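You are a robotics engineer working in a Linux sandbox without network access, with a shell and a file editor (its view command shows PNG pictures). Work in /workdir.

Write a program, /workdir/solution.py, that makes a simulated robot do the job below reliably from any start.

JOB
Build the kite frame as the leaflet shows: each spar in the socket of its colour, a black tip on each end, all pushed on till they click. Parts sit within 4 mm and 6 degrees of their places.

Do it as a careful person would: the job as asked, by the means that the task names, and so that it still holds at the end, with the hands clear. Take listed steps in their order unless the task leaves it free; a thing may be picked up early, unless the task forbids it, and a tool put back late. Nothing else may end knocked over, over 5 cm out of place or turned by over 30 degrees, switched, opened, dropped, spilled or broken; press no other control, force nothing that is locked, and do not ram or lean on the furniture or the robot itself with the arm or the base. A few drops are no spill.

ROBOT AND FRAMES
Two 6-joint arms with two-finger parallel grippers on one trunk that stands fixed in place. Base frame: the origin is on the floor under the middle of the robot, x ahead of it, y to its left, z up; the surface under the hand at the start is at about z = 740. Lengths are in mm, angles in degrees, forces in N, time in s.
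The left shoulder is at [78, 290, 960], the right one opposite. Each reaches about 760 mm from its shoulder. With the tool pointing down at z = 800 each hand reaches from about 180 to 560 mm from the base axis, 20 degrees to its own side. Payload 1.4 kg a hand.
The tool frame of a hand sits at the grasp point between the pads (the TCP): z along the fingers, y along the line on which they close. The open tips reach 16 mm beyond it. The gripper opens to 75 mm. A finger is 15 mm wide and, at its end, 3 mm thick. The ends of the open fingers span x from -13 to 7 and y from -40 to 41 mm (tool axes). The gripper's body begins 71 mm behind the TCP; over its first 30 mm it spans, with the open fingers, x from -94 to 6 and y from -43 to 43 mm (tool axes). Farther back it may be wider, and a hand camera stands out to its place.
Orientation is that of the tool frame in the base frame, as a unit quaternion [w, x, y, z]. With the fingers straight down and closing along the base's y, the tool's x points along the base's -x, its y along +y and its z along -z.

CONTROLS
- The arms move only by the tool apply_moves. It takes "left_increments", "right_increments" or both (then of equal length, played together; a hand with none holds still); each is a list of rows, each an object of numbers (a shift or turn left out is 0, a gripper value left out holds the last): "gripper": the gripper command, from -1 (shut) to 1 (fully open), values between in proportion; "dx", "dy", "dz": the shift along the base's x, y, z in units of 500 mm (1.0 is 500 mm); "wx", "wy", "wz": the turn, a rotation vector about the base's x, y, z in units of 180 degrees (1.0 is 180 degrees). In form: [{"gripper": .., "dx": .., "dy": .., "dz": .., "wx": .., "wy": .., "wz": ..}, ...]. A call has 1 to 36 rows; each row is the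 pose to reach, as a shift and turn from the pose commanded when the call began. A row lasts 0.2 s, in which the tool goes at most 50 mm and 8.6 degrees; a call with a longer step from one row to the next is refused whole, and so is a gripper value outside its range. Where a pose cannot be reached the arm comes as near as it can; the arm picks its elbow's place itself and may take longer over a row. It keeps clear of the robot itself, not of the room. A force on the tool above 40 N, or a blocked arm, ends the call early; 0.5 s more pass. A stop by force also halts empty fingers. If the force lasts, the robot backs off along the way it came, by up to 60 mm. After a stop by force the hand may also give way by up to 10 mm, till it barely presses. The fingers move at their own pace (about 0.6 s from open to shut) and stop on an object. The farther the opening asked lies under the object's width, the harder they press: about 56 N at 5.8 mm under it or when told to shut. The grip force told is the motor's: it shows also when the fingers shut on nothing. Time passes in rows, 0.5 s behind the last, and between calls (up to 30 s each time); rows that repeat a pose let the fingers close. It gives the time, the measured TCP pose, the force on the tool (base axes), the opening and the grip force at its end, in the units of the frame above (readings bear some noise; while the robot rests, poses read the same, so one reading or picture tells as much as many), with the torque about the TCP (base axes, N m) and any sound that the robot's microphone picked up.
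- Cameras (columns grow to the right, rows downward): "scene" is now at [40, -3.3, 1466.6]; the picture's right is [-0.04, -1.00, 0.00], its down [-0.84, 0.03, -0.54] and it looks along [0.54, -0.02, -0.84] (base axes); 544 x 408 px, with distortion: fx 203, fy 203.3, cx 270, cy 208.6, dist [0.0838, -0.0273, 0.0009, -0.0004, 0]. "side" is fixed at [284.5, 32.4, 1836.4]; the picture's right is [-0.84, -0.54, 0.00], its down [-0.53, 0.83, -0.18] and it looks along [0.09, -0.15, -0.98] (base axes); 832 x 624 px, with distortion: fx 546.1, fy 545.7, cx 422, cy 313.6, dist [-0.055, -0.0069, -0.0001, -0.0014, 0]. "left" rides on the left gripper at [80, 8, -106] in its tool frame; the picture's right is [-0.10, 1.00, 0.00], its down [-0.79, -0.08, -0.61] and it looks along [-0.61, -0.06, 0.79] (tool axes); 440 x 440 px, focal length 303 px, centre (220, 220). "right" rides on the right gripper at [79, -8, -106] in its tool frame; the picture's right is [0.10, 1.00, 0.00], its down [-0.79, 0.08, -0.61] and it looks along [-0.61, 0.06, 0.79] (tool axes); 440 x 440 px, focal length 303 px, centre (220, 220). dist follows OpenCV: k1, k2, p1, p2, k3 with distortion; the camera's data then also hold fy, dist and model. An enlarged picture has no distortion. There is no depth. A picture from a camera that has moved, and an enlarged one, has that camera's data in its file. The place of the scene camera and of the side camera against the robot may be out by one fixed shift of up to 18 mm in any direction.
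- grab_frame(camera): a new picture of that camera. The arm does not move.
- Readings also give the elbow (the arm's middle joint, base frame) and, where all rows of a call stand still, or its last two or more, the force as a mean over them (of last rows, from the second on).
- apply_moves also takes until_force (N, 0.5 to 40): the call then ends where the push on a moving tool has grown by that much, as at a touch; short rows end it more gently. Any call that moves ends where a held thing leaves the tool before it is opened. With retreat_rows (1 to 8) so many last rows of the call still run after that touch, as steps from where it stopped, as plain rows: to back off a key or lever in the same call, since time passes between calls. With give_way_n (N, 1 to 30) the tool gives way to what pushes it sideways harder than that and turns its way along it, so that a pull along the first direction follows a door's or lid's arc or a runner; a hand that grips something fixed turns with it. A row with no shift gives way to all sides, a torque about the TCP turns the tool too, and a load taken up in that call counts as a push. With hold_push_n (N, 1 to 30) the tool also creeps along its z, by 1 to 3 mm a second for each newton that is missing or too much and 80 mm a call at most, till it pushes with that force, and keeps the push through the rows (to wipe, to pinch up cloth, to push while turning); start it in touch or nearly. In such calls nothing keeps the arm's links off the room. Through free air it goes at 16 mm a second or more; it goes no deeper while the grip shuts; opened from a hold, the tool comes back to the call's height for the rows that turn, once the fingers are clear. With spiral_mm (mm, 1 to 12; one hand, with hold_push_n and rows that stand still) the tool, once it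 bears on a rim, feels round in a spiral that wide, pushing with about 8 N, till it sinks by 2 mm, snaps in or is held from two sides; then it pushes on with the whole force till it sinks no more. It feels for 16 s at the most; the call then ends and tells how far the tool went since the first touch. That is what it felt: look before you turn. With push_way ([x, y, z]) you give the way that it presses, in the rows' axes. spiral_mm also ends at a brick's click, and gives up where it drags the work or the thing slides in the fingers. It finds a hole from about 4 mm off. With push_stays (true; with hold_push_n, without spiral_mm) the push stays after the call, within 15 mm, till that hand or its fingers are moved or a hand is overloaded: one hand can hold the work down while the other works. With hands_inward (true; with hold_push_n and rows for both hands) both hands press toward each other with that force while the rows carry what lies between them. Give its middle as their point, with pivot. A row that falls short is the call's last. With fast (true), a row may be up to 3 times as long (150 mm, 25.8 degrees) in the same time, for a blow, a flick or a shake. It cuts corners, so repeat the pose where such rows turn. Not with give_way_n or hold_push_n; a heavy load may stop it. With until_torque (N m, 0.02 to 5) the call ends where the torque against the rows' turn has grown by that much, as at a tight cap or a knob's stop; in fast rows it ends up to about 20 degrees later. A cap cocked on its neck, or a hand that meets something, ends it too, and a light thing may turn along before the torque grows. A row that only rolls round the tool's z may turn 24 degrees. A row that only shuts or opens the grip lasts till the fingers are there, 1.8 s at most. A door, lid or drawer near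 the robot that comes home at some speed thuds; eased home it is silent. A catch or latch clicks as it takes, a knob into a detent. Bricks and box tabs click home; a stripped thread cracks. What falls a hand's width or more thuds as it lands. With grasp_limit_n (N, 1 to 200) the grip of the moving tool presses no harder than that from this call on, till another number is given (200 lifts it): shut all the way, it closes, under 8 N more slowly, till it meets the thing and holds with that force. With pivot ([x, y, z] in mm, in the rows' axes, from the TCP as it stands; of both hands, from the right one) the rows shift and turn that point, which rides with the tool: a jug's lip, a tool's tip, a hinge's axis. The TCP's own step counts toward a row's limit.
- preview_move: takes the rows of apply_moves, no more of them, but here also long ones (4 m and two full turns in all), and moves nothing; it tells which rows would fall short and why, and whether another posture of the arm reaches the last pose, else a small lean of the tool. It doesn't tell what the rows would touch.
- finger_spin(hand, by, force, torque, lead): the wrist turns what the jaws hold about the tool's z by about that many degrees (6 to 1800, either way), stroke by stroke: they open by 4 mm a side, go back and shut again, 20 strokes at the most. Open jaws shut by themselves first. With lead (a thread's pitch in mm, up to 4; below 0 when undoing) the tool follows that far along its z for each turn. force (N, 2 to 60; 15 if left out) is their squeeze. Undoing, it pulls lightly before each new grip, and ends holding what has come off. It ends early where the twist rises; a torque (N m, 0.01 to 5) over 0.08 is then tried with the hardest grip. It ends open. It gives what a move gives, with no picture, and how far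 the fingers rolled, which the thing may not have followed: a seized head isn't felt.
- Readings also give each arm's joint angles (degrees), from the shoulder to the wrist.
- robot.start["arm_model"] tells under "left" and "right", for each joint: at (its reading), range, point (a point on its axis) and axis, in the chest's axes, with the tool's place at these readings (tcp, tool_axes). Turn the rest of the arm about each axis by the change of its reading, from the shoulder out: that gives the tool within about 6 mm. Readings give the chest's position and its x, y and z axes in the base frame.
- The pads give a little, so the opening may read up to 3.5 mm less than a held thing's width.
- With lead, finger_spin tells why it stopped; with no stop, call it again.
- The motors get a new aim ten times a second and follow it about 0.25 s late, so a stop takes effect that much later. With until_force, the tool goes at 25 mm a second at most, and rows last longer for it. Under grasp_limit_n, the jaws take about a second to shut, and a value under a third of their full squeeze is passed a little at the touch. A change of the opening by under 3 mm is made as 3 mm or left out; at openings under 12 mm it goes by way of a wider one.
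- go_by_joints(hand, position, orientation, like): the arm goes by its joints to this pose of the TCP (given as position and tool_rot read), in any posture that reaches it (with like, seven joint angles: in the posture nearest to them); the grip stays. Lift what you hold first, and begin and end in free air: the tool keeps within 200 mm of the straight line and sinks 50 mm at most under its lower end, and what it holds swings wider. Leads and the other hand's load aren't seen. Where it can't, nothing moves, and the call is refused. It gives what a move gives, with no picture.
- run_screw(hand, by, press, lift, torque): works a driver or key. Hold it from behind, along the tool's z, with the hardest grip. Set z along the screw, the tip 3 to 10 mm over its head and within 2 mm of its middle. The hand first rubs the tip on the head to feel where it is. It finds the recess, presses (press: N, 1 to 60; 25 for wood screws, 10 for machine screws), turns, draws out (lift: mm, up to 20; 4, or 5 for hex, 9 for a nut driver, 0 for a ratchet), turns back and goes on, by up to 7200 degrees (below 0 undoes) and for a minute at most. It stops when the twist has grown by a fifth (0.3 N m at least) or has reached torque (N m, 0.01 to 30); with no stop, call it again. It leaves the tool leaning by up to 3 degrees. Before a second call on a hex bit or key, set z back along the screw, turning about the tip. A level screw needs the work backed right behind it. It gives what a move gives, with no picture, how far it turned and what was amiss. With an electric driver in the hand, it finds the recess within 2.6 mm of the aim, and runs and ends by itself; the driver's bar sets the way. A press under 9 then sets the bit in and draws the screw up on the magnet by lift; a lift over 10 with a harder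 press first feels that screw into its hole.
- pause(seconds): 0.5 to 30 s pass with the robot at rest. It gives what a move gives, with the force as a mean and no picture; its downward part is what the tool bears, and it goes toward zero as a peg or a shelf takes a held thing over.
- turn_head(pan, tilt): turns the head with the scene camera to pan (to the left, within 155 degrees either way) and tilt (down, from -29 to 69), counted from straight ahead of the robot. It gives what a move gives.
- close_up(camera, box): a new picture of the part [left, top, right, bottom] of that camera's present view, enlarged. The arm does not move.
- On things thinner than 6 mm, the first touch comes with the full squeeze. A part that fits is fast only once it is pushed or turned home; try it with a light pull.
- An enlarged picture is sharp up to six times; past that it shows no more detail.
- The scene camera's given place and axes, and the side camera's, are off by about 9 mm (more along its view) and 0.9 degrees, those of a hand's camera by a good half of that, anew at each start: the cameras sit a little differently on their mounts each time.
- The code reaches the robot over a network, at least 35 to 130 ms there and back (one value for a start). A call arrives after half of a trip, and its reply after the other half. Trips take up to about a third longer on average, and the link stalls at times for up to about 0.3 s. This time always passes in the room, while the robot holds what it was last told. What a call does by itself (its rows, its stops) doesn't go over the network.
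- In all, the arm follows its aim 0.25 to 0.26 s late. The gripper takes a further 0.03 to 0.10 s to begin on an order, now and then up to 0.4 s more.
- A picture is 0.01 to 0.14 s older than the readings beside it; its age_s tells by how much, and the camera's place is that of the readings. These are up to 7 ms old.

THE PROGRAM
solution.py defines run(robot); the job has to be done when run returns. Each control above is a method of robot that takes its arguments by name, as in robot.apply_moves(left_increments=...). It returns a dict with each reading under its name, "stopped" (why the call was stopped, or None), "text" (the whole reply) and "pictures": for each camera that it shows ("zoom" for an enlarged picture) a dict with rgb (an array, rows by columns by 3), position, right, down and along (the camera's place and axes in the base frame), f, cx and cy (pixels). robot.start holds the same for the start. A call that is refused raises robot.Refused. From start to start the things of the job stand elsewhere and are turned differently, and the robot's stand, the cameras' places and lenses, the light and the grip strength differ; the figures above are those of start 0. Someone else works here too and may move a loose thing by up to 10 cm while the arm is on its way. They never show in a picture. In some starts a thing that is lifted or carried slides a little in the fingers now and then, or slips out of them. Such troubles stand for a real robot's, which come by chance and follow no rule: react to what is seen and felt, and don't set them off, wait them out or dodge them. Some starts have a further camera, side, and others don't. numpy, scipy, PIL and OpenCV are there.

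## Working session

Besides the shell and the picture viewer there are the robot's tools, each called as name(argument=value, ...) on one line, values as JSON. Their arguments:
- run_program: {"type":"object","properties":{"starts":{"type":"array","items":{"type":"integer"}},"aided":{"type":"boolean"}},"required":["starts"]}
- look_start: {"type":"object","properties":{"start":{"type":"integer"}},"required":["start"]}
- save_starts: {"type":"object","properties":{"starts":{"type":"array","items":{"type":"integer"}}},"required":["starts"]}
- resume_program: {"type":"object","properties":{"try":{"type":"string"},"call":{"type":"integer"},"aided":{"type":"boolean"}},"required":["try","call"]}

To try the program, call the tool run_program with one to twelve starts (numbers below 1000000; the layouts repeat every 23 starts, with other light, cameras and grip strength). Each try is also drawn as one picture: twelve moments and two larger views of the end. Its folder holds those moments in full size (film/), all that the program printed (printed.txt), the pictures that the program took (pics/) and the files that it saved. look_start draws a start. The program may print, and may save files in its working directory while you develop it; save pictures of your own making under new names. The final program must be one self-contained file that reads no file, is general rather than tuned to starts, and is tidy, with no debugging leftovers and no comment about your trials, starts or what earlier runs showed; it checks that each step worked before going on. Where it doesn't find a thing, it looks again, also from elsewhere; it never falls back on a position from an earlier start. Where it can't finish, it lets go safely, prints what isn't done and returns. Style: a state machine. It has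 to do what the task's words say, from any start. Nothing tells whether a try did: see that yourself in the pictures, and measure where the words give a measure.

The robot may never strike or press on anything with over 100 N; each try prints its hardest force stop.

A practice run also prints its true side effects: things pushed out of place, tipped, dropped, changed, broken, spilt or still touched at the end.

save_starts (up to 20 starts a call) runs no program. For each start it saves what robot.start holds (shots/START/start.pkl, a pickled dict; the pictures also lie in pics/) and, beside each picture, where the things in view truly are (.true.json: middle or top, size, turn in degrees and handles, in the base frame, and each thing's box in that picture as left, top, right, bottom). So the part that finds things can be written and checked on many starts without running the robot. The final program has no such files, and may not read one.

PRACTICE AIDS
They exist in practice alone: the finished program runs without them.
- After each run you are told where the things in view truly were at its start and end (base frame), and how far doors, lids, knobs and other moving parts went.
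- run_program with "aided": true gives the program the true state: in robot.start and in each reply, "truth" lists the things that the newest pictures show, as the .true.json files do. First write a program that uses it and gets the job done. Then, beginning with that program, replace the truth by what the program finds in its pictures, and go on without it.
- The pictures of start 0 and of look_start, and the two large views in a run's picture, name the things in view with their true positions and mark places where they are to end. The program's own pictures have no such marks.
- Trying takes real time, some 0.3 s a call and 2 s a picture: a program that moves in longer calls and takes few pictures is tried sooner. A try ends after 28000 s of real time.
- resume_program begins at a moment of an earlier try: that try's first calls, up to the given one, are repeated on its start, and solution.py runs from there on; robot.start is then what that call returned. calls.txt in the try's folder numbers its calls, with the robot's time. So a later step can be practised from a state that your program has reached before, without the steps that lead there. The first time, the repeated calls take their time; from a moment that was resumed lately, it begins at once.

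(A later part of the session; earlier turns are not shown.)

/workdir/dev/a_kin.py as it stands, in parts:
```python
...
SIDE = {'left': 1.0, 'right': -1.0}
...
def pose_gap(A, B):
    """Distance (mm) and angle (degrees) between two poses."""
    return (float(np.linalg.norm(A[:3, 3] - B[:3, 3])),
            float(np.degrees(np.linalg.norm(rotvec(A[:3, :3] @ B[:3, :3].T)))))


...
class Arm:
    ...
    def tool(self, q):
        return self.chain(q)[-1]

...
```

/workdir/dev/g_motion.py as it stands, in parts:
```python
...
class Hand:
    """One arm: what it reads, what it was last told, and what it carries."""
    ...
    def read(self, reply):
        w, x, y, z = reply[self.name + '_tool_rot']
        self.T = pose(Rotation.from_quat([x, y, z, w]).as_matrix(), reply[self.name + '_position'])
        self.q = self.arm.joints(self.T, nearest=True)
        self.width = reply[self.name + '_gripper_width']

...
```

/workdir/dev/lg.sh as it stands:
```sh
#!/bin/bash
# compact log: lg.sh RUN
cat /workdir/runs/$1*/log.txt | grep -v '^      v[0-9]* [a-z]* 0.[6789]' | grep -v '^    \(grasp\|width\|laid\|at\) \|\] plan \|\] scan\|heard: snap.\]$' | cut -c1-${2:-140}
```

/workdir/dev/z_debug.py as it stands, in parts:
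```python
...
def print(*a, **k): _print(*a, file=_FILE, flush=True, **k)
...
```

```bash
cd /workdir/dev; cat t12.py vlib.py e7.py
```

```text
# offline posture optimiser on the production models
exec(open('/workdir/dev/vlib.py').read())
st=pickle.load(open('shots/3/start.pkl','rb')); HL,HR=Hand('left',st),Hand('right',st)
def ffq(arm,q,F,P):
    sh,el,wr,ha,T=arm.chain(q)
    ac=np.stack([-np.sin(q[:,0]),np.cos(q[:,0]),0*q[:,0]],-1)
    fi=(axis_turns(2,q[:,0])@axis_turns(1,q[:,1]+q[:,2]+q[:,3]))[...,0]
    ax=np.stack([0*ac+EZ,ac,ac,ac,fi,T[:,:3,2]],1); pt=np.stack([0*ac+arm.base,sh,el,wr,ha,ha],1)
    return (ax*np.cross(P[:,None]-pt,F[:,None])).sum(-1)/STIFFNESS
def raygap(c,P,balls):
    d=P-c; L=np.linalg.norm(d,axis=-1,keepdims=True); u=d/L
    v=balls[...,:3]-c[:,None]; t=np.clip((v*u[:,None]).sum(-1),25,L-12)
    return (np.linalg.norm(v-t[...,None]*u[:,None],axis=-1)-balls[...,3]).min(1)
FMAX=float(os.environ.get('FMAX',27))
def margins(x,step):
    sort,col=step; N=len(x); r=np.radians(x[:,3:])
    F=np.tile(np.eye(4),(N,1,1)); F[:,:3,:3]=axis_turns(2,r[:,0])@axis_turns(1,r[:,1])@axis_turns(0,r[:,2])@turn(EZ,-SOCKET_YAW[col]); F[:,:3,3]=x[:,:3]
    Ro=np.tile(np.eye(4),(N,1,1)); Ro[:,:3,:3]=axis_turns(0,r[:,3]); S=F@seat_in_frame(sort,col); P=S@Ro; u=S[:,:3,0]; M=S[:,:3,3]
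    fitted=LEAFLET[:LEAFLET.index(step)]; H=WORKING['cross'].T; G=WORKING[sort].T
    part=Part(col if sort=='spar' else 'tip',np.zeros(3))
    BH=Body(HL,7,carry(inverse(H),frame_balls(fitted))); BI=Body(HR,13,carry(inverse(G),part.balls())); BO=Body(HR,30)
    home=P@shift(-16)@G; look=(home if sort=='spar' else P@shift(8)@G)@shift(z=-55); out=P@shift(12)@G
    TI=[home,out,look,out@shift(z=-55),home@shift(z=-55)]
    qH=HL.arm.joints(F@H); qI=[HR.arm.joints(T) for T in TI]; m={}
    qHf=qH+ffq(HL.arm,qH,FMAX*u,M); qIf=qI[0]+ffq(HR.arm,qI[0],-FMAX*u,M)
    m['jH']=joint_room(qH)-4; m['jI']=np.min([joint_room(q) for q in qI],0)-8; m['jF']=np.minimum(joint_room(qHf)+3,joint_room(qIf))
    qH,qHf,qIf=[np.nan_to_num(q) for q in (qH,qHf,qIf)]; qI=[np.nan_to_num(q) for q in qI]
    hb=carry(F@H,hand_balls(8,1)); fb=carry(F,frame_balls(fitted)); oH,lH,kH=BH.at(qH); Hall=np.concatenate([hb,lH],1)
    ib=hand_balls(26,-1); body=ib[np.r_[4:9,13:len(ib)]]; g=[];gf=[];room=[]
    for T,q in zip(TI,qI):
        o,l,k=BI.at(q); pb=carry(T@inverse(G),part.balls()[1:]); g.append(ball_gap(np.concatenate([carry(T,ib),l,pb],1),Hall))
        gf.append(ball_gap(np.concatenate([carry(T,body),l],1),fb))
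        mm=BI.margins(q,BH.at(qH)); room.append(mm[:,:6].min(1))
    m['look']=BI.margins(qI[2],BH.at(qH))[:,6]+18
    m['hands']=np.min(g,0)*.8; m['frame']=np.min(gf,0)
    room.append(BH.margins(qH,BI.at(qI[0]))[:,:6].min(1)); m['room']=np.min(room,0)*.7+10
    m['wrist']=(np.minimum(ball_gap(kH,BI.at(qI[0])[2])-25,ball_gap(BH.at(qHf)[2],BI.at(qIf)[2]))-155)*.5
    cI=(P@shift(6)@G@np.array([80,-8,-106,1.]))[:,:3]; cL=(look@np.array([80,-8,-106,1.]))[:,:3]
    m['see']=np.minimum(raygap(cI,M-6*u,hb),raygap(cL,M-8*u,hb))*1.5+5
    m['_ffmm']=np.maximum(np.linalg.norm(HL.arm.tool(qHf)[:,:3,3]-(F@H)[:,:3,3],axis=1),np.linalg.norm(HR.arm.tool(qIf)[:,:3,3]-home[:,:3,3],axis=1))
    m['_down']=np.degrees(np.arccos(-unit(M-cI)[:,2]))
    return m
def score(x,step):
    m=margins(x,step); v=np.nan_to_num(np.array([a for k,a in m.items() if k[0]!='_']),nan=-100)
    return -4*np.log(np.exp(-np.clip(v,-300,40)/4).sum(0))-.03*(x[:,2]-800)-.03*(abs(x[:,4])+abs(x[:,5]))-.01*m['_ffmm']-.06*np.maximum(m["_down"],50)
LO=np.array([335,-200,790,-180,-45,-70,-110.]); HI=np.array([620,380,950,180,45,70,110.])
def solve(step,seed=0,n=100,it=60):
    r=np.random.default_rng(seed); X=r.uniform(LO,HI,(1000,7)); X[:60]=np.clip(np.array(POSTURES[step])+r.normal(size=(60,7))*[40,40,20,12,8,8,12],LO,HI)
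    S=score(X,step); k=np.argsort(-S)[:n]; X,S=X[k],S[k]
    for i in range(it):
        a,b,d=(X[r.integers(0,n,n)] for _ in range(3)); best=X[np.argsort(-S)[r.integers(0,max(3,n//5),n)]]
        Y=X+.6*(best-X)+.6*(b-d); Y=np.where(r.random((n,7))<.9,Y,X); Y=np.clip(Y,LO,HI); T=score(Y,step)
        w=T>S; X[w]=Y[w]; S[w]=T[w]
    return X[S.argmax()]
def show(step,x): print(step,'%.1f'%score(x[None],step)[0],tuple(np.round(x).astype(int).tolist()),' '.join(f'{k}={v[0]:.0f}' for k,v in margins(x[None],step).items()),flush=True)
if __name__=='__main__':
  for step in LEAFLET:
    show(step,solve(step))
import json,pickle,glob,time,sys,os
for f in ('a_kin','b_body','c_parts','d_shapes','e_vision','f_calib','f_find','g_motion','h_plans'): exec(open(f'/workdir/dev/{f}.py').read())
from PIL import Image
np.set_printoptions(precision=2,suppress=True,linewidth=200)
def loadpic(f):
    d=json.load(open(f[:-4]+'.json')); d['rgb']=np.array(Image.open(f).convert('RGB')); return d
def draw(view,items,others=(),s=2,gam=.7):
    im=cv2.resize(((view.rgb/255)**gam*255).astype(np.uint8),None,fx=s,fy=s,interpolation=cv2.INTER_CUBIC)
    C=inverse(view.T)
    for shape,T,col in items:
        o=Outline(view,shape,C@T,[(a,C@b) for a,b in others]); px,n=o.seen(view,C@T)
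        for p,k in zip(px,o.outer):
            cv2.circle(im,tuple(int(round(x)) for x in ((p+.5)*s-.5)*4),4,col if k else (255,255,0),-1,cv2.LINE_AA,2)
    return im
def sheet(ims,cols,f='/workdir/pics/m.png'):
    h=max(i.shape[0] for i in ims); w=max(i.shape[1] for i in ims); M=np.zeros((h*-(-len(ims)//cols),w*cols,3),np.uint8)
    for k,i in enumerate(ims): M[k//cols*h:k//cols*h+i.shape[0],k%cols*w:k%cols*w+i.shape[1]]=i
    Image.fromarray(M).save(f)
def toolT(r,h):
    q=r[h+'_tool_rot']; return pose(Rotation.from_quat([q[1],q[2],q[3],q[0]]).as_matrix(),r[h+'_position'])
def dirn(a): return turn(EZ,a)@EX
def resid(v,shape,T,others=(),acc=None):
    """per-edge residual in mm (outward positive), keyed by (kind,s,r,rim/side)"""
    C=inverse(v.T); Tc=C@T; o=Outline(v,shape,Tc,[(a,C@b) for a,b in others])
    tg,n,c=find_edges(v,o,Tc,5); px,_=o.seen(v,Tc); m=((tg-px)*n).sum(1)*place(Tc,o.points)[:,2]/v.f
    acc={} if acc is None else acc
    for p,t,k,mi,ci,ou in zip(o.points,o.tangents,o.kinds,m,c,o.outer):
        if ci<.3: continue
        if shape is SHAPES['cross']:
            R=turn(EZ,-SOCKET_YAW[k]); p=R@p; t=R@t
        r=np.hypot(p[1],p[2])
        key=(str(k),'rim',round(p[0],1),round(r,1),bool(ou)) if abs(t[0])<1e-3 else (str(k),'side',int(p[0]//8*8),round(r*2)/2,bool(ou))
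        acc.setdefault(key,[]).append(mi)
    return acc
def presid(acc):
    for k in sorted(acc):
        if len(acc[k])>3: print('   ',[x if not isinstance(x,np.floating) else float(x) for x in k],len(acc[k]),'%.2f +- %.2f'%(np.median(acc[k]),np.std(acc[k])))
def runpic(run,n):
    """picture number n of a run, with the readings before it"""
    log=pickle.load(open(f'/workdir/runs/{run}/log.pkl','rb')); f=glob.glob(f'/workdir/runs/{run}/pics/{n:03d}_*.png')[0]
    return loadpic(f),log
def loadrun(run):
    d=pickle.load(open(glob.glob(f'/workdir/runs/{run}*/tracks.pkl')[0],'rb')); return d['views'],d['tracks']
def mkview(v):
    rgb=cv2.imdecode(v['png'],1); R=v['T'][:3,:3]
    return View(dict(rgb=rgb,right=R[:,0],down=R[:,1],along=R[:,2],position=v['T'][:3,3],f=v['f'],cx=v['centre'][0],cy=v['centre'][1]),v['tint'])
def oth(t): return [(SHAPES[n] if isinstance(n,str) else finger_shape(n),T) for n,T in t['others']]
def showv(V,TR,ns,cols=3,s=1,raw=False):
    ims=[]
    for n in ns:
        v=mkview(V[n]); im=None; ts=[t for t in TR if t['view']==n]
        if len(ts)>3: ts=[max(ts,key=lambda t:t['support'])]
        im=cv2.resize(((v.rgb/255)**.7*255).astype(np.uint8),None,fx=s,fy=s,interpolation=cv2.INTER_CUBIC); C=inverse(v.T)
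        for t in ([] if raw else ts):
            o=Outline(v,SHAPES[t['name']],C@t['T'],[(a,C@b) for a,b in oth(t)]); px,_=o.seen(v,C@t['T'])
            for p,k in zip(px,o.outer): cv2.circle(im,tuple(int(round(x)) for x in ((p+.5)*s-.5)*4),3,(255,0,255) if k else (0,255,255),-1,cv2.LINE_AA,2)
        cv2.putText(im,f"v{n} "+' '.join('%.2f'%t['support'] for t in ts),(3,14),0,.5,(255,255,255),1); ims.append(im)
    sheet(ims,cols)
FROM='019*/job_153_present.pkl'
def DEV_MAIN(j):
    rig=j.rig; h=j.fitter; _LOG['state']='x'
    L=j.holder
    def prev(hand,Ts):
        r=rig.robot.preview_move(**{hand.name+'_increments':[dict(zip(('dx','dy','dz','wx','wy','wz'),(difference(T,hand.arm.tool(hand.aim))/np.repeat([500,np.pi],3)).tolist())) for T in Ts]})
        return r['text'][:330]
    for y,yaw,pitch,z in ((-100,0,0,750),(-100,0,0,770),(-100,0,-30,750),(-200,0,0,750),(0,45,0,750)):
        print('prev',y,yaw,pitch,z,prev(h,[pose(turn(EZ,yaw)@DOWN@turn(EY,pitch),(x,y,z)) for x in range(400,180,-10)]))
    j.present(); j.align()
    print('aligned',j.gap())
    way=j.seat_pose()[:3,0]
    def step(d): return h.arm.joints(shift(*(way*d))@h.arm.tool(h.aim))
    def go(d,pat,n=1):
        a0=h.aim; T=h.arm.tool(a0); rows=[]
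        for i in range(n):
            a=h.arm.joints(shift(*(way*d*(i+1)/n))@T); rows+=[a+s*DEAD_BAND for s in pat]
        rig.play({h:rows}); return j.gap()
    def lag(): return np.round(np.degrees(h.aim-h.q)*100).astype(int)
    print('out wobble',go(30,WOBBLE),lag())
    print('wobble',go(0,WOBBLE),lag())
    for d in (-12,12): print('shiver',d,go(d,SHIVER,4),lag())
    print('wobble',go(0,WOBBLE),lag())
    for d in (-6,-6,12): print('wobble',d,go(d,WOBBLE),lag())
    for d in (-20,20): print('plain',d,np.round(np.degrees(step(d)-h.aim)*100).astype(int),go(d,(0,),5),lag())
    print('wobble',go(0,WOBBLE),lag())
    for k in (1.0,0.7):
      for d in (-6,-6,12):
        a=step(d); c=np.sign(a-h.aim)*np.abs(DEAD_BAND)*k
        rig.play({h:[a+c]*2}); print('comp',k,d,j.gap(),lag()); rig.play({h:[a+s*DEAD_BAND for s in WOBBLE]}); print('   wobble',j.gap(),lag())
    for pat in ((2.5,-2.5),(2,-2),(3,-3)):
      for d in (-12,12): print('const',pat,d,go(d,pat,5),lag(), go(0,(pat[0]*.8,-pat[0]*.6,pat[0]*.4,0)),lag())
```

```bash
cd /workdir; dev/lg.sh 023_start3 260 | awk 'NR>40' | head -150
```

```text
pick: the tip does not lie as expected
[62 t=105] recover   
[62 t=105] pick tip [723.8 403.2 753.1] left
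      v14 tip 0.58 d [  0.2  -9.8 -19.1] a 3.8
      v15 tip 0.37 d [ 5.6  0.1 -3.5] a 2.7
      v15 tip 0.59 d [-1.9  4.4  6.6] a 4.5
pick: the tip does not lie as expected
[67 t=117] recover   
[67 t=117] pick tip [725.1 394.5 759.8] left
      v16 tip 0.30 d [ 1.6 -4.1 -2.6] a 2.0
      v16 tip 0.31 d [-1.3  7.7 -3. ] a 4.0
pick: the tip does not lie as expected
[70 t=122] recover   
[70 t=122] inspect tip [725.1 394.5 759.8] 
[73 t=124] pick tip [728.1 401.3 755.6] left
      v18 tip 0.40 d [  0.3  12.  -24.5] a 5.7
      v19 tip 0.36 d [  4.8   5.5 -11.6] a 1.1
[81 t=143] lay   left
[88 t=158] inspect tip [666.5 425.6 755. ] 
[91 t=162] pick tip [696.3 428.9 752.9] left
[99 t=180] lay   left
[106 t=195] pick cross [466.3 201.6 744.6] left
[114 t=211] lay   left
[121 t=223] pick cross [420. 380. 754.] left
[129 t=242] inspect blue [ 523.  -189.7  755. ] 
[133 t=248] pick blue [ 541.  -181.6  760.2] right
[141 t=267] lay   right
[148 t=281] pick blue [ 306.1 -453.   744.8] right
[156 t=296] present   
[162 t=313] align   
[171 t=326] insert   
in [-17.2  -0.8   0.8]
seen [-14.4  -0.9   0.1]
[174 t=338] press   
[175 t=342] test   
pull [-10.4  -3.   -0.9]
[177 t=347] release   
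[180 t=354] inspect yellow [ 584.8 -200.4  755. ] 
[184 t=360] pick yellow [ 600.4 -199.5  772.3] right
[194 t=380] lay   right
[201 t=394] pick yellow [ 303.4 -466.5  744.8] right
[209 t=409] present   
present: the yellow does not sit right in the fingers
[210 t=409] recover   
[210 t=409] lay   right
[217 t=424] pick yellow [ 313.5 -343.4  744.8] right
[225 t=438] present   
      v52 cross 0.04 d [-14.8  -6.3   4.2] a 3.4
present: the seat is not seen
[231 t=452] recover   
[233 t=460] present   
[239 t=476] align   
[248 t=490] insert   
in [-17.1   8.4   5.3]
seen [-16.1   7.1   8.6]
[252 t=505] align   
[257 t=512] insert   
in [-13.7  -1.5   0.8]
seen [-9.1 -1.4  0.4]
[260 t=524] press   
press 15 [-13.6  -1.5  -0.1] []
[262 t=531] test   
pull [-7.7 -2.2 -1.3]
[264 t=536] release   
[267 t=546] inspect green [ 585.3 -237.   755. ] 
[271 t=551] pick green [ 602.6 -238.1  772. ] right
[281 t=572] lay   right
[288 t=586] pick green [ 327.  -346.1  744.8] right
[296 t=601] present   
[302 t=616] align   
[309 t=626] insert   
in [-13.4   0.6  -0.4]
seen [-11.4  -0.5   0.2]
[312 t=638] press   
   >> 313 stopped in row 6 (left hand): the arm was blocked (arm near the other arm); the commanded pose is now the measured one ['heard: snap', 'stopped in row 6 (left hand): the arm was blocked (arm near the other arm); the commanded pose is now the measured
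press: a move was cut short: stopped in row 6 (left hand): the arm was blocked (arm near the other arm); the commanded pose is now the measured one
[313 t=640] recover   
[315 t=650] release   
[318 t=657] inspect red [ 546.8 -142.9  755. ] 
[322 t=662] pick red [ 562.8 -141.6  773.3] right
[330 t=680] lay   right
[337 t=694] pick red [ 306.1 -453.   744.8] right
[345 t=709] present   
[352 t=730] align   
[355 t=734] insert   
in [-17.9   0.1  -0. ]
seen [-15.2  -0.8   0. ]
[358 t=745] press   
   >> 359 stopped in row 5 (left hand): the arm was blocked (arm near the other arm); the commanded pose is now the measured one ['left hand out of reach, approached as far as the arm can: row 5 (row 5: the arm would meet the other arm; short by 19.0 mm and 4.
press: a move was cut short: stopped in row 5 (left hand): the arm was blocked (arm near the other arm); the commanded pose is now the measured one
[359 t=747] recover   
[362 t=756] present   
present: the red does not sit right in the fingers
[363 t=756] recover   
[363 t=756] lay   right
[371 t=775] pick red [ 320.  -347.   744.8] right
[379 t=789] present   
[385 t=808] align   
[394 t=822] insert   
in [-17.4   0.2  -0.3]
seen [-14.6  -0.2  -0.4]
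[397 t=834] press   
   >> 398 stopped in row 5 (left hand): the arm was blocked (arm near the other arm); the commanded pose is now the measured one ['left hand out of reach, approached as far as the arm can: row 5 (row 5: the arm would meet the other arm; short by 19.0 mm and 4.
press: a move was cut short: stopped in row 5 (left hand): the arm was blocked (arm near the other arm); the commanded pose is now the measured one
[398 t=836] recover   
[401 t=844] present   
[407 t=858] align   
[410 t=862] insert   
in [-16.7   0.1   0.3]
seen [-14.9  -0.3  -0. ]
[413 t=873] press   
   >> 414 stopped in row 5 (left hand): the arm was blocked (arm near the other arm); the commanded pose is now the measured one ['stopped in row 5 (left hand): the arm was blocked (arm near the other arm); the commanded pose is now the measured one']
press: a move was cut short: stopped in row 5 (left hand): the arm was blocked (arm near the other arm); the commanded pose is now the measured one
[414 t=875] recover   
[417 t=885] present   
[423 t=899] align   
[430 t=909] insert   
in [-16.7  -0.    0.5]
seen [-14.2  -0.8   0. ]
[433 t=921] press   
   >> 434 stopped in row 5 (left hand): the arm was blocked; the commanded pose is now the measured one ['left hand out of reach, approached as far as the arm can: row 4 (row 4: the arm would meet the other arm; short by 6.0 mm and 1.0 degrees)', 'stopped in r
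press: a move was cut short: stopped in row 5 (left hand): the arm was blocked; the commanded pose is now the measured one
[434 t=923] recover   
[437 t=933] present   
present: the red does not sit right in the fingers
[438 t=933] recover   
[438 t=933] lay   right
[446 t=953] pick red [ 320.  -347.   744.8] right
[454 t=967] present   
[460 t=986] align   
[471 t=1003] insert   
in [-16.4  -0.3   0.6]
seen [-14.7  -0.6  -0. ]
[474 t=1014] press   
   >> 475 stopped in row 5 (left hand): the arm was blocked (arm near the other arm); the commanded pose is now the measured one ['stopped in row 5 (left hand): the arm was blocked (arm near the other arm); the commanded pose is now the measured one']
press: a move was cut short: stopped in row 5 (left hand): the arm was blocked (arm near the other arm); the commanded pose is now the measured one
[475 t=1016] recover   
[478 t=1025] present   
[484 t=1038] align   
[491 t=1048] insert   
in [-18.1  -0.3   0.1]
seen [-14.6  -0.5  -0.3]
[494 t=1060] press   
   >> 495 stopped in row 5 (left hand): the arm was blocked; the commanded pose is now the measured one ['left hand out of reach, approached as far as the arm can: row 4 (row 4: the arm would meet the other arm; short by 10.0 mm and 2.0 degrees)', 'right hand 
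press: a move was cut short: stopped in row 5 (left hand): the arm was blocked; the commanded pose is now the measured one
[495 t=1062] recover   
[498 t=1071] present   
present: the red does not sit right in the fingers
[499 t=1071] recover   
[499 t=1071] lay   right
```

```bash
cd /workdir; grep -n "other arm" runs/*/log.txt | cut -c1-420 | head -40
```

```text
runs/019_start0/log.txt:465:   >> 559 None ['right hand out of reach, approached as far as the arm can: row 9 (row 9: the arm would meet the other arm; short by 12.0 mm and 2.0 degrees)']
runs/023_start0/log.txt:237:   >> 295 stopped in row 6 (left hand): the arm was blocked (arm near the other arm); the commanded pose is now the measured one ['stopped in row 6 (left hand): the arm was blocked (arm near the other arm); the commanded pose is now the measured one']
runs/023_start0/log.txt:238:press: a move was cut short: stopped in row 6 (left hand): the arm was blocked (arm near the other arm); the commanded pose is now the measured one
runs/023_start0/log.txt:257:   >> 313 stopped in row 6 (right hand): the arm was blocked; the commanded pose is now the measured one ['left hand out of reach, approached as far as the arm can: row 5 (row 5: the arm would meet the other arm; short by 16.0 mm and 3.0 degrees)', 'right hand out of reach, approached as far as the arm can: row 5 (row 5: the arm would meet the other arm; short by 12.0 mm and 2.0 degrees)',
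runs/023_start0/log.txt:292:   >> 345 None ['left hand out of reach, approached as far as the arm can: row 5 (row 5: the arm would meet the other arm; short by 24.0 mm and 5.0 degrees)', 'right hand out of reach, approached as far as the arm can: row 5 (row 5: the arm would meet the other arm; short by 12.0 mm and 2.0 degrees)']
runs/023_start0/log.txt:294:   >> 346 stopped in row 1 (left hand): the arm was blocked (arm near the other arm); the commanded pose is now the measured one ['left hand out of reach, approached as far as the arm can: row 1 (row 1: the arm would meet the other arm; short by 13.0 mm and 3.0 degrees)', 'right hand out of reach, approached as far as the arm can: row 1 (row 1: the arm would meet the other arm; short by 12
runs/023_start0/log.txt:295:press: a move was cut short: stopped in row 1 (left hand): the arm was blocked (arm near the other arm); the commanded pose is now the measured one
runs/023_start0/log.txt:318:   >> 368 stopped in row 6 (left hand): the arm was blocked; the commanded pose is now the measured one ['left hand out of reach, approached as far as the arm can: row 5 (row 5: the arm would meet the other arm; short by 16.0 mm and 3.0 degrees)', 'right hand out of reach, approached as far as the arm can: row 5 (row 5: the arm would meet the other arm; short by 11.0 mm and 2.0 degrees)', 
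runs/023_start0/log.txt:346:   >> 394 None ['left hand out of reach, approached as far as the arm can: row 5 (row 5: the arm would meet the other arm; short by 15.0 mm and 3.0 degrees)', 'right hand out of reach, approached as far as the arm can: row 5 (row 5: the arm would meet the other arm; short by 11.0 mm and 2.0 degrees)']
runs/023_start0/log.txt:348:   >> 395 stopped in row 1 (left hand): the arm was blocked (arm near the other arm); the commanded pose is now the measured one ['left hand out of reach, approached as far as the arm can: row 1 (row 1: the arm would meet the other arm; short by 12.0 mm and 3.0 degrees)', 'right hand out of reach, approached as far as the arm can: row 1 (row 1: the arm would meet the other arm; short by 12
runs/023_start0/log.txt:349:press: a move was cut short: stopped in row 1 (left hand): the arm was blocked (arm near the other arm); the commanded pose is now the measured one
runs/023_start0/log.txt:372:   >> 417 None ['left hand out of reach, approached as far as the arm can: row 5 (row 5: the arm would meet the other arm; short by 16.0 mm and 4.0 degrees)', 'right hand out of reach, approached as far as the arm can: row 5 (row 5: the arm would meet the other arm; short by 11.0 mm and 2.0 degrees)']
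runs/023_start0/log.txt:374:   >> 418 stopped in row 1 (left hand): the arm was blocked (arm near the other arm); the commanded pose is now the measured one ['left hand out of reach, approached as far as the arm can: row 1 (row 1: the arm would meet the other arm; short by 13.0 mm and 3.0 degrees)', 'right hand out of reach, approached as far as the arm can: row 1 (row 1: the arm would meet the other arm; short by 12
runs/023_start0/log.txt:375:press: a move was cut short: stopped in row 1 (left hand): the arm was blocked (arm near the other arm); the commanded pose is now the measured one
runs/023_start0/log.txt:394:   >> 436 stopped in row 6 (right hand): the arm was blocked; the commanded pose is now the measured one ['left hand out of reach, approached as far as the arm can: row 5 (row 5: the arm would meet the other arm; short by 20.0 mm and 5.0 degrees)', 'right hand out of reach, approached as far as the arm can: row 5 (row 5: the arm would meet the other arm; short by 11.0 mm and 2.0 degrees)',
runs/023_start0/log.txt:422:   >> 462 None ['left hand out of reach, approached as far as the arm can: row 5 (row 5: the arm would meet the other arm; short by 19.0 mm and 4.0 degrees)', 'right hand out of reach, approached as far as the arm can: row 5 (row 5: the arm would meet the other arm; short by 11.0 mm and 2.0 degrees)']
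runs/023_start0/log.txt:424:   >> 463 stopped in row 1 (left hand): the arm was blocked (arm near the other arm); the commanded pose is now the measured one ['left hand out of reach, approached as far as the arm can: row 1 (row 1: the arm would meet the other arm; short by 13.0 mm and 3.0 degrees)', 'right hand out of reach, approached as far as the arm can: row 1 (row 1: the arm would meet the other arm; short by 12
runs/023_start0/log.txt:425:press: a move was cut short: stopped in row 1 (left hand): the arm was blocked (arm near the other arm); the commanded pose is now the measured one
runs/023_start0/log.txt:450:   >> 487 None ['left hand out of reach, approached as far as the arm can: row 5 (row 5: the arm would meet the other arm; short by 16.0 mm and 4.0 degrees)', 'right hand out of reach, approached as far as the arm can: row 5 (row 5: the arm would meet the other arm; short by 12.0 mm and 2.0 degrees)']
runs/023_start0/log.txt:452:   >> 488 stopped in row 1 (left hand): the arm was blocked (arm near the other arm); the commanded pose is now the measured one ['left hand out of reach, approached as far as the arm can: row 1 (row 1: the arm would meet the other arm; short by 13.0 mm and 3.0 degrees)', 'right hand out of reach, approached as far as the arm can: row 1 (row 1: the arm would meet the other arm; short by 13
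runs/023_start0/log.txt:453:press: a move was cut short: stopped in row 1 (left hand): the arm was blocked (arm near the other arm); the commanded pose is now the measured one
runs/023_start0/log.txt:474:   >> 508 None ['left hand out of reach, approached as far as the arm can: row 5 (row 5: the arm would meet the other arm; short by 22.0 mm and 5.0 degrees)', 'right hand out of reach, approached as far as the arm can: row 5 (row 5: the arm would meet the other arm; short by 12.0 mm and 2.0 degrees)']
runs/023_start0/log.txt:476:   >> 509 stopped in row 1 (left hand): the arm was blocked (arm near the other arm); the commanded pose is now the measured one ['left hand out of reach, approached as far as the arm can: row 1 (row 1: the arm would meet the other arm; short by 13.0 mm and 3.0 degrees)', 'right hand out of reach, approached as far as the arm can: row 1 (row 1: the arm would meet the other arm; short by 13
runs/023_start0/log.txt:477:press: a move was cut short: stopped in row 1 (left hand): the arm was blocked (arm near the other arm); the commanded pose is now the measured one
runs/023_start0/log.txt:500:   >> 531 stopped in row 6 (left hand): the arm was blocked (arm near the other arm); the commanded pose is now the measured one ['stopped in row 6 (left hand): the arm was blocked (arm near the other arm); the commanded pose is now the measured one']
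runs/023_start0/log.txt:501:press: a move was cut short: stopped in row 6 (left hand): the arm was blocked (arm near the other arm); the commanded pose is now the measured one
runs/023_start0/log.txt:520:   >> 549 stopped in row 6 (left hand): the arm was blocked; the commanded pose is now the measured one ['left hand out of reach, approached as far as the arm can: row 5 (row 5: the arm would meet the other arm; short by 18.0 mm and 4.0 degrees)', 'right hand out of reach, approached as far as the arm can: row 5 (row 5: the arm would meet the other arm; short by 11.0 mm and 2.0 degrees)', 
runs/023_start0/log.txt:538:   >> 565 stopped in row 6 (left hand): the arm was blocked (arm near the other arm); the commanded pose is now the measured one ['stopped in row 6 (left hand): the arm was blocked (arm near the other arm); the commanded pose is now the measured one']
runs/023_start0/log.txt:539:press: a move was cut short: stopped in row 6 (left hand): the arm was blocked (arm near the other arm); the commanded pose is now the measured one
runs/023_start0/log.txt:560:   >> 585 None ['left hand out of reach, approached as far as the arm can: row 5 (row 5: the arm would meet the other arm; short by 16.0 mm and 4.0 degrees)', 'right hand out of reach, approached as far as the arm can: row 5 (row 5: the arm would meet the other arm; short by 11.0 mm and 2.0 degrees)']
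runs/023_start0/log.txt:562:   >> 586 stopped in row 1 (left hand): the arm was blocked (arm near the other arm); the commanded pose is now the measured one ['left hand out of reach, approached as far as the arm can: row 1 (row 1: the arm would meet the other arm; short by 13.0 mm and 3.0 degrees)', 'right hand out of reach, approached as far as the arm can: row 1 (row 1: the arm would meet the other arm; short by 13
runs/023_start0/log.txt:563:press: a move was cut short: stopped in row 1 (left hand): the arm was blocked (arm near the other arm); the commanded pose is now the measured one
runs/023_start3/log.txt:278:   >> 313 stopped in row 6 (left hand): the arm was blocked (arm near the other arm); the commanded pose is now the measured one ['heard: snap', 'stopped in row 6 (left hand): the arm was blocked (arm near the other arm); the commanded pose is now the measured one']
runs/023_start3/log.txt:279:press: a move was cut short: stopped in row 6 (left hand): the arm was blocked (arm near the other arm); the commanded pose is now the measured one
runs/023_start3/log.txt:313:   >> 359 stopped in row 5 (left hand): the arm was blocked (arm near the other arm); the commanded pose is now the measured one ['left hand out of reach, approached as far as the arm can: row 5 (row 5: the arm would meet the other arm; short by 19.0 mm and 4.0 degrees)', 'right hand out of reach, approached as far as the arm can: row 5 (row 5: the arm would meet the other arm; short by 10
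runs/023_start3/log.txt:314:press: a move was cut short: stopped in row 5 (left hand): the arm was blocked (arm near the other arm); the commanded pose is now the measured one
runs/023_start3/log.txt:349:   >> 398 stopped in row 5 (left hand): the arm was blocked (arm near the other arm); the commanded pose is now the measured one ['left hand out of reach, approached as far as the arm can: row 5 (row 5: the arm would meet the other arm; short by 19.0 mm and 4.0 degrees)', 'right hand out of reach, approached as far as the arm can: row 5 (row 5: the arm would meet the other arm; short by 9.
runs/023_start3/log.txt:350:press: a move was cut short: stopped in row 5 (left hand): the arm was blocked (arm near the other arm); the commanded pose is now the measured one
runs/023_start3/log.txt:367:   >> 414 stopped in row 5 (left hand): the arm was blocked (arm near the other arm); the commanded pose is now the measured one ['stopped in row 5 (left hand): the arm was blocked (arm near the other arm); the commanded pose is now the measured one']
runs/023_start3/log.txt:368:press: a move was cut short: stopped in row 5 (left hand): the arm was blocked (arm near the other arm); the commanded pose is now the measured one
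```

```bash
cd /workdir; export OMP_NUM_THREADS=1 OPENBLAS_NUM_THREADS=1; cat > dev/t18.py <<'E'
exec(open('/workdir/dev/vlib.py').read())
for run in ('023_start0','023_start3'):
    d=pickle.load(open(f'runs/{run}/tracks.pkl','rb')); st=pickle.load(open(f'runs/{run}/start.pkl','rb')); H={n:Hand(n,st) for n in SIDE}
    log=open(f'runs/{run}/log.txt').read().split('\n')
    for m in d['moves']:
        if m['state']!='press': continue
        s=''
        for n in SIDE:
            rows=m['rows'][n]; q=m['before'][n][1]; T=H[n].arm.tool(q); k=np.argmax([pose_gap(T,X)[0] for X in H[n].arm.tool(rows)])
            s+=f" {n[0]} {pose_gap(T,H[n].arm.tool(rows[k]))[0]:.0f}mm {pose_gap(T,H[n].arm.tool(rows[k]))[1]:.0f}deg dq {np.degrees(rows[k]-q).round().astype(int)}"
        msg=[l for l in log if l.startswith(f'   >> {m["call"]+1} ')]
        print(run[-1],m['call'],len(rows),s,'|',msg[0][10:75] if msg else '')
E
python3 dev/t18.py | head -50; cat dev/e3.py dev/e4.py dev/e5.py | head -80
```

```text
0 124 12  l 102mm 26deg dq [ -1  -2  -4 -18   9   0] r 102mm 20deg dq [  6   1   2   6 -14   0] | None ['heard: snap']
0 245 12  l 98mm 20deg dq [-5 -1  0  5 17  0] r 102mm 20deg dq [  4   1   0   3 -15   0] | None ['heard: snap']
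0 294 12  l 121mm 27deg dq [ -2  -2  -4 -20  10  -4] r 117mm 21deg dq [  7   0   1   3 -14   0] | stopped in row 6 (left hand): the arm was blocked (arm near the o
0 312 12  l 114mm 25deg dq [ -1  -2  -4 -18   9  -3] r 120mm 20deg dq [  8   1   1   4 -13   0] | stopped in row 6 (right hand): the arm was blocked; the commanded
0 344 12  l 114mm 25deg dq [ -1  -2  -4 -18   9  -3] r 121mm 20deg dq [  8   1   1   4 -13   0] | None ['left hand out of reach, approached as far as the arm can: 
0 345 16  l 149mm 32deg dq [ -2  -2  -5 -24  11  -5] r 149mm 25deg dq [  9   1   1   5 -16   0] | stopped in row 1 (left hand): the arm was blocked (arm near the o
0 367 12  l 113mm 25deg dq [ -1  -2  -4 -18   8  -3] r 119mm 20deg dq [  8   1   1   4 -13   0] | stopped in row 6 (left hand): the arm was blocked; the commanded 
0 393 12  l 110mm 24deg dq [ -1  -2  -4 -18   8  -3] r 118mm 20deg dq [  7   0   1   4 -13   0] | None ['left hand out of reach, approached as far as the arm can: 
0 394 16  l 146mm 32deg dq [ -1  -2  -5 -24  10  -4] r 147mm 25deg dq [  9   1   1   6 -17   0] | stopped in row 1 (left hand): the arm was blocked (arm near the o
0 416 12  l 113mm 25deg dq [ -1  -1  -4 -18   8  -4] r 119mm 20deg dq [  7   1   1   4 -13   0] | None ['left hand out of reach, approached as far as the arm can: 
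0 417 16  l 148mm 32deg dq [ -2  -2  -5 -23  10  -5] r 147mm 25deg dq [  9   1   1   5 -17   0] | stopped in row 1 (left hand): the arm was blocked (arm near the o
0 435 12  l 112mm 24deg dq [ -1  -1  -4 -18   8  -3] r 119mm 20deg dq [  8   1   1   4 -12   0] | stopped in row 6 (right hand): the arm was blocked; the commanded
0 461 12  l 112mm 25deg dq [ -1  -2  -4 -18   8  -3] r 118mm 20deg dq [  7   1   1   4 -13   0] | None ['left hand out of reach, approached as far as the arm can: 
0 462 16  l 148mm 32deg dq [ -2  -2  -5 -23  11  -4] r 147mm 25deg dq [  9   1   1   5 -16   0] | stopped in row 1 (left hand): the arm was blocked (arm near the o
0 486 12  l 111mm 24deg dq [ -1  -2  -4 -18   8  -3] r 118mm 20deg dq [  7   1   1   4 -13   0] | None ['left hand out of reach, approached as far as the arm can: 
0 487 16  l 146mm 32deg dq [ -2  -2  -5 -24  10  -5] r 147mm 25deg dq [  9   1   1   6 -17   0] | stopped in row 1 (left hand): the arm was blocked (arm near the o
0 507 12  l 113mm 24deg dq [ -1  -2  -4 -18   8  -3] r 119mm 20deg dq [  8   1   1   4 -12   0] | None ['left hand out of reach, approached as far as the arm can: 
0 508 16  l 148mm 32deg dq [ -2  -2  -5 -23  11  -5] r 148mm 25deg dq [  9   1   1   5 -16   0] | stopped in row 1 (left hand): the arm was blocked (arm near the o
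0 530 12  l 111mm 24deg dq [ -1  -2  -4 -18   8  -3] r 118mm 20deg dq [  7   1   1   4 -13   0] | stopped in row 6 (left hand): the arm was blocked (arm near the o
0 548 12  l 110mm 24deg dq [ -1  -2  -4 -17   8  -4] r 118mm 19deg dq [  7   1   1   4 -12   0] | stopped in row 6 (left hand): the arm was blocked; the commanded 
0 564 12  l 111mm 24deg dq [ -1  -2  -4 -18   8  -3] r 118mm 19deg dq [  7   0   1   4 -12   0] | stopped in row 6 (left hand): the arm was blocked (arm near the o
0 584 12  l 113mm 25deg dq [ -1  -2  -4 -18   8  -3] r 118mm 20deg dq [  7   1   1   4 -13   0] | None ['left hand out of reach, approached as far as the arm can: 
0 585 16  l 149mm 33deg dq [ -2  -2  -5 -24  11  -5] r 147mm 25deg dq [  9   1   1   5 -17   0] | stopped in row 1 (left hand): the arm was blocked (arm near the o
3 174 12  l 103mm 26deg dq [ -1  -2  -4 -18   9   0] r 101mm 21deg dq [  6   1   2   7 -14   0] | None ['heard: snap']
3 260 12  l 99mm 20deg dq [-6 -1  0  5 17  0] r 109mm 20deg dq [  5   1   0   2 -15   0] | 
3 261 16  l 125mm 25deg dq [-7 -1  0  6 22  0] r 144mm 26deg dq [  7   1   0   3 -19   0] | None ['heard: snap']
3 312 12  l 123mm 27deg dq [ -1  -1  -4 -19  10  -4] r 122mm 21deg dq [  7   1   1   5 -15   0] | stopped in row 6 (left hand): the arm was blocked (arm near the o
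3 358 12  l 130mm 32deg dq [ -1  -4   0 -27  -3   4] r 85mm 19deg dq [  5   0   2   5 -13   0] | stopped in row 5 (left hand): the arm was blocked (arm near the o
3 397 12  l 128mm 27deg dq [  0  -2  -4 -21  -2   4] r 85mm 18deg dq [  5   1   2   6 -12   0] | stopped in row 5 (left hand): the arm was blocked (arm near the o
3 413 12  l 128mm 27deg dq [  0  -1  -5 -21  -2   3] r 86mm 18deg dq [  6   0   2   6 -12   0] | stopped in row 5 (left hand): the arm was blocked (arm near the o
3 433 12  l 130mm 28deg dq [  0  -2  -4 -22  -2   4] r 85mm 18deg dq [  5   0   2   5 -12   0] | stopped in row 5 (left hand): the arm was blocked; the commanded 
3 474 12  l 128mm 28deg dq [  0  -2  -4 -21  -2   4] r 88mm 19deg dq [  6   1   1   6 -12   0] | stopped in row 5 (left hand): the arm was blocked (arm near the o
3 494 12  l 128mm 27deg dq [  0  -2  -4 -21  -2   4] r 87mm 19deg dq [  5   0   2   6 -12   0] | stopped in row 5 (left hand): the arm was blocked; the commanded 
3 529 12  l 127mm 27deg dq [  0  -2  -4 -21  -2   4] r 86mm 18deg dq [  5   1   2   5 -12   0] | stopped in row 5 (left hand): the arm was blocked; the commanded 
3 562 12  l 130mm 28deg dq [  0  -1  -5 -21  -2   4] r 85mm 18deg dq [  6   0   2   6 -12  -1] | stopped in row 5 (left hand): the arm was blocked (arm near the o
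3 582 12  l 131mm 28deg dq [  0  -1  -4 -21  -3   4] r 86mm 19deg dq [  6   1   2   5 -12   0] | stopped in row 5 (left hand): the arm was blocked (arm near the o
3 600 12  l 130mm 28deg dq [  0  -2  -5 -21  -2   4] r 85mm 18deg dq [  5   1   2   6 -12   0] | stopped in row 5 (left hand): the arm was blocked (arm near the o
def run(robot):
    b=Bot(robot); b.grip={'left':-1,'right':-1}
    try: main(b)
    finally: b.save()
def rel(b):
    c=b.thing('centre cross'); s=b.thing('red spar')
    u=dirn(c['yaw']+90); mouth=np.array(c['centre'])-[0,0,7]+32*u
    el=np.radians(90-s['tilt']); a=dirn(s['yaw']+90)*np.cos(el)+EZ*np.sin(el)
    if a@u<0: a=-a
    end=np.array(s['centre'])-80.5*a
    return mouth,u,end,a,c
def show(b,tag):
    m,u,e,a,c=rel(b); A=axes_along(u)
    print(tag,'gap',(e-m)@A,'ang',np.degrees(a@A)[1:],'ctilt',c['tilt'],'mouth',m,'FL',b.last['left_ft_force'],'FR',b.last['right_ft_force'],b.last['left_gripper_width'],b.last['right_gripper_width'],b.last['time'])
def main(b):
    m,u,e,a,c=rel(b)
    X=pose(None,e)@pose(turn(a,22))@pose(None,-e)
    b.go('right',X@b.T('right'),dither=True)
    for d in (10,5,4,0,-3,-6):
        m,u,e,a,c=rel(b); show(b,'al')
        X=pose(None,m+d*u)@pose(swing(a,u))@pose(None,-e)
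        b.go('right',X@b.T('right'),dither=True)
    show(b,'al'); b.shot('left',[20,80,260,320]);b.shot('right',[120,0,320,200])
    T=b.T('right'); m,u,e,a,c=rel(b)
    q0={h:b.cmd[h].copy() for h in SIDE}
    f={'left':b.ff('left',u,m),'right':b.ff('right',-u,m)}
    fw=b.arm['right'].joints(pose(None,-u)@T)-b.q('right')
    for F in list(range(1,26,1)):
        m,u,e,a,c=rel(b)
        q0['right']=q0['right']+fw*(2 if F<6 else 0)
        r=b.send({h:[q0[h]+(F-1+k)*f[h] for k in (.5,1,1)] for h in SIDE}); show(b,f'F {F}')
        print('      e',[np.degrees(b.q(h)-q0[h]) for h in SIDE],[pose_gap(b.T(h),b.arm[h].tool(b.cmd[h])) for h in SIDE])
        if 'click' in r['text'] or r['stopped']: break
    b.shot('left',[20,80,260,320]);b.shot('right',[120,0,320,200])
    if not r['stopped']:
        b.send({h:[q0[h]+k*f[h] for k in np.linspace(F,0,8)] for h in SIDE}); show(b,'end')
        b.shot('left',[20,80,260,320]);b.shot('right',[120,0,320,200])
def run(robot):
    b=Bot(robot); b.grip={'left':-1,'right':-1}
    try: main(b)
    finally: b.save()
def main(b):
    b.shot('left',[80,120,200,240]);b.shot('right',[150,80,290,220])
    c=b.thing('centre cross'); print(c,b.thing('red spar'))
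    print(b.T('left'),b.T('right'))
def run(robot):
    b=Bot(robot); b.grip={'left':-1,'right':-1}
    try: main(b)
    finally: b.save()
def show(b,tag,u):
    c=b.thing('centre cross'); s=b.thing('red spar')
    print(tag,'gap %.1f'%((np.array(s['centre'])-c['centre'])@u-32-80.5),'read',(b.T('right')[:3,3]-b.T('left')[:3,3])@axes_along(u),'ctilt',c['tilt'],'FL',b.last['left_ft_force'],'FR',b.last['right_ft_force'],b.last['left_gripper_width'],b.last['right_gripper_width'],b.last['time'])
def main(b):
    c=b.thing('centre cross'); u=dirn(c['yaw']+90); m=np.array(c['centre'])-[0,0,7]+32*u
    T=b.T('right')
    show(b,'0',u)
    for d in (3,6,9,12,15,18):
        q=b.arm['right'].joints(pose(None,-d*u)@T)
        b.send({'right':[q+a*DEAD*[1,1,-1,1,1,1] for a in (2,-1.7,1.4,-1.1,.8,-.5,0)]}); show(b,f'in {d}',u)
        if d in (6,18): b.shot('left',[80,120,200,240]);b.shot('right',[150,80,290,220])
    q0={h:b.cmd[h].copy() for h in SIDE}
    f={'left':b.ff('left',u,m),'right':b.ff('right',-u,m)}
    for F in (3,6,9,12,15,18,21,24):
        ramp=list(np.linspace(0,F,8)[1:])+list(np.linspace(F,0,8))
        r=b.send({h:[q0[h]+k*f[h] for k in ramp] for h in SIDE}); show(b,f'F {F}',u)
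        b.shot('left',[80,120,200,240])
        if 'click' in r['text'] or r['stopped']: break
    b.shot('right',[150,80,290,220])
```

```bash
cd /workdir; grep -h -A3 "^prev" runs/02[0-2]*/log.txt | cut -c1-500 | head -20; grep -h ">> 345 \|>> 313 " runs/023_start0/log.txt | cut -c1-900; sed -n '310,316p' runs/023_start0/calls.txt | cut -c1-200;  sed -n '293,298p' runs/023_start0/calls.txt | cut -c1-200
```

```text
prev -100 0 0 750 right hand would fall short: row 16, 17, 18, 19, 20, 21, 22 (row 16: the arm would meet the robot's body; short by 5.0 mm and 0.0 degrees; no clear posture reaches the last pose from here; it does with the tool turned by [-11.0, 11.0, 0.0] degrees about the base axes)
prev -100 0 0 770 every row is in reach
prev -100 0 -30 750 right hand would fall short: row 10, 11, 12, 13, 14, 15, 16, 17, 18, 19, 20, 21, 22 (row 10: the arm would meet the robot's body; short by 5.0 mm and 0.0 degrees; no clear posture reaches the last pose from here)
prev -200 0 0 750 right hand would fall short: row 16, 17, 18, 19, 20, 21, 22 (row 16: the arm would meet the robot's body; short by 5.0 mm and 0.0 degrees; no clear posture reaches the last pose from here; it does with the tool turned by [-11.0, 11.0, 0.0] degrees about the base axes)
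prev 0 45 0 750 right hand would fall short: row 19, 20, 21, 22 (row 19: the arm would meet the robot's body; short by 9.0 mm and 0.0 degrees; no clear posture reaches the last pose from here; it does with the tool turned by [-11.0, 11.0, 0.0] degrees about the base axes)
[158 t=0] present   
      v0 blue 0.84 d [0.2 1.1 4.1] a 1.9
      v1 cross 0.90 d [-0.1 -0.5 -1.5] a 1.8
   >> 313 stopped in row 6 (right hand): the arm was blocked; the commanded pose is now the measured one ['left hand out of reach, approached as far as the arm can: row 5 (row 5: the arm would meet the other arm; short by 16.0 mm and 3.0 degrees)', 'right hand out of reach, approached as far as the arm can: row 5 (row 5: the arm would meet the other arm; short by 12.0 mm and 2.0 degrees)', 'stopped in row 6 (right hand): the arm was blocked; the commanded pose is now the measured one']
   >> 345 None ['left hand out of reach, approached as far as the arm can: row 5 (row 5: the arm would meet the other arm; short by 24.0 mm and 5.0 degrees)', 'right hand out of reach, approached as far as the arm can: row 5 (row 5: the arm would meet the other arm; short by 12.0 mm and 2.0 degrees)']
310 682.8 s apply_moves
311 686.0 s apply_moves
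312 686.2 s close_up
313 688.6 s apply_moves
314 693.5 s apply_moves
315 695.2 s apply_moves
316 700.0 s apply_moves
293 639.6 s apply_moves
294 639.7 s close_up
295 641.7 s apply_moves
296 646.5 s apply_moves
297 648.2 s apply_moves
298 652.8 s apply_moves
```

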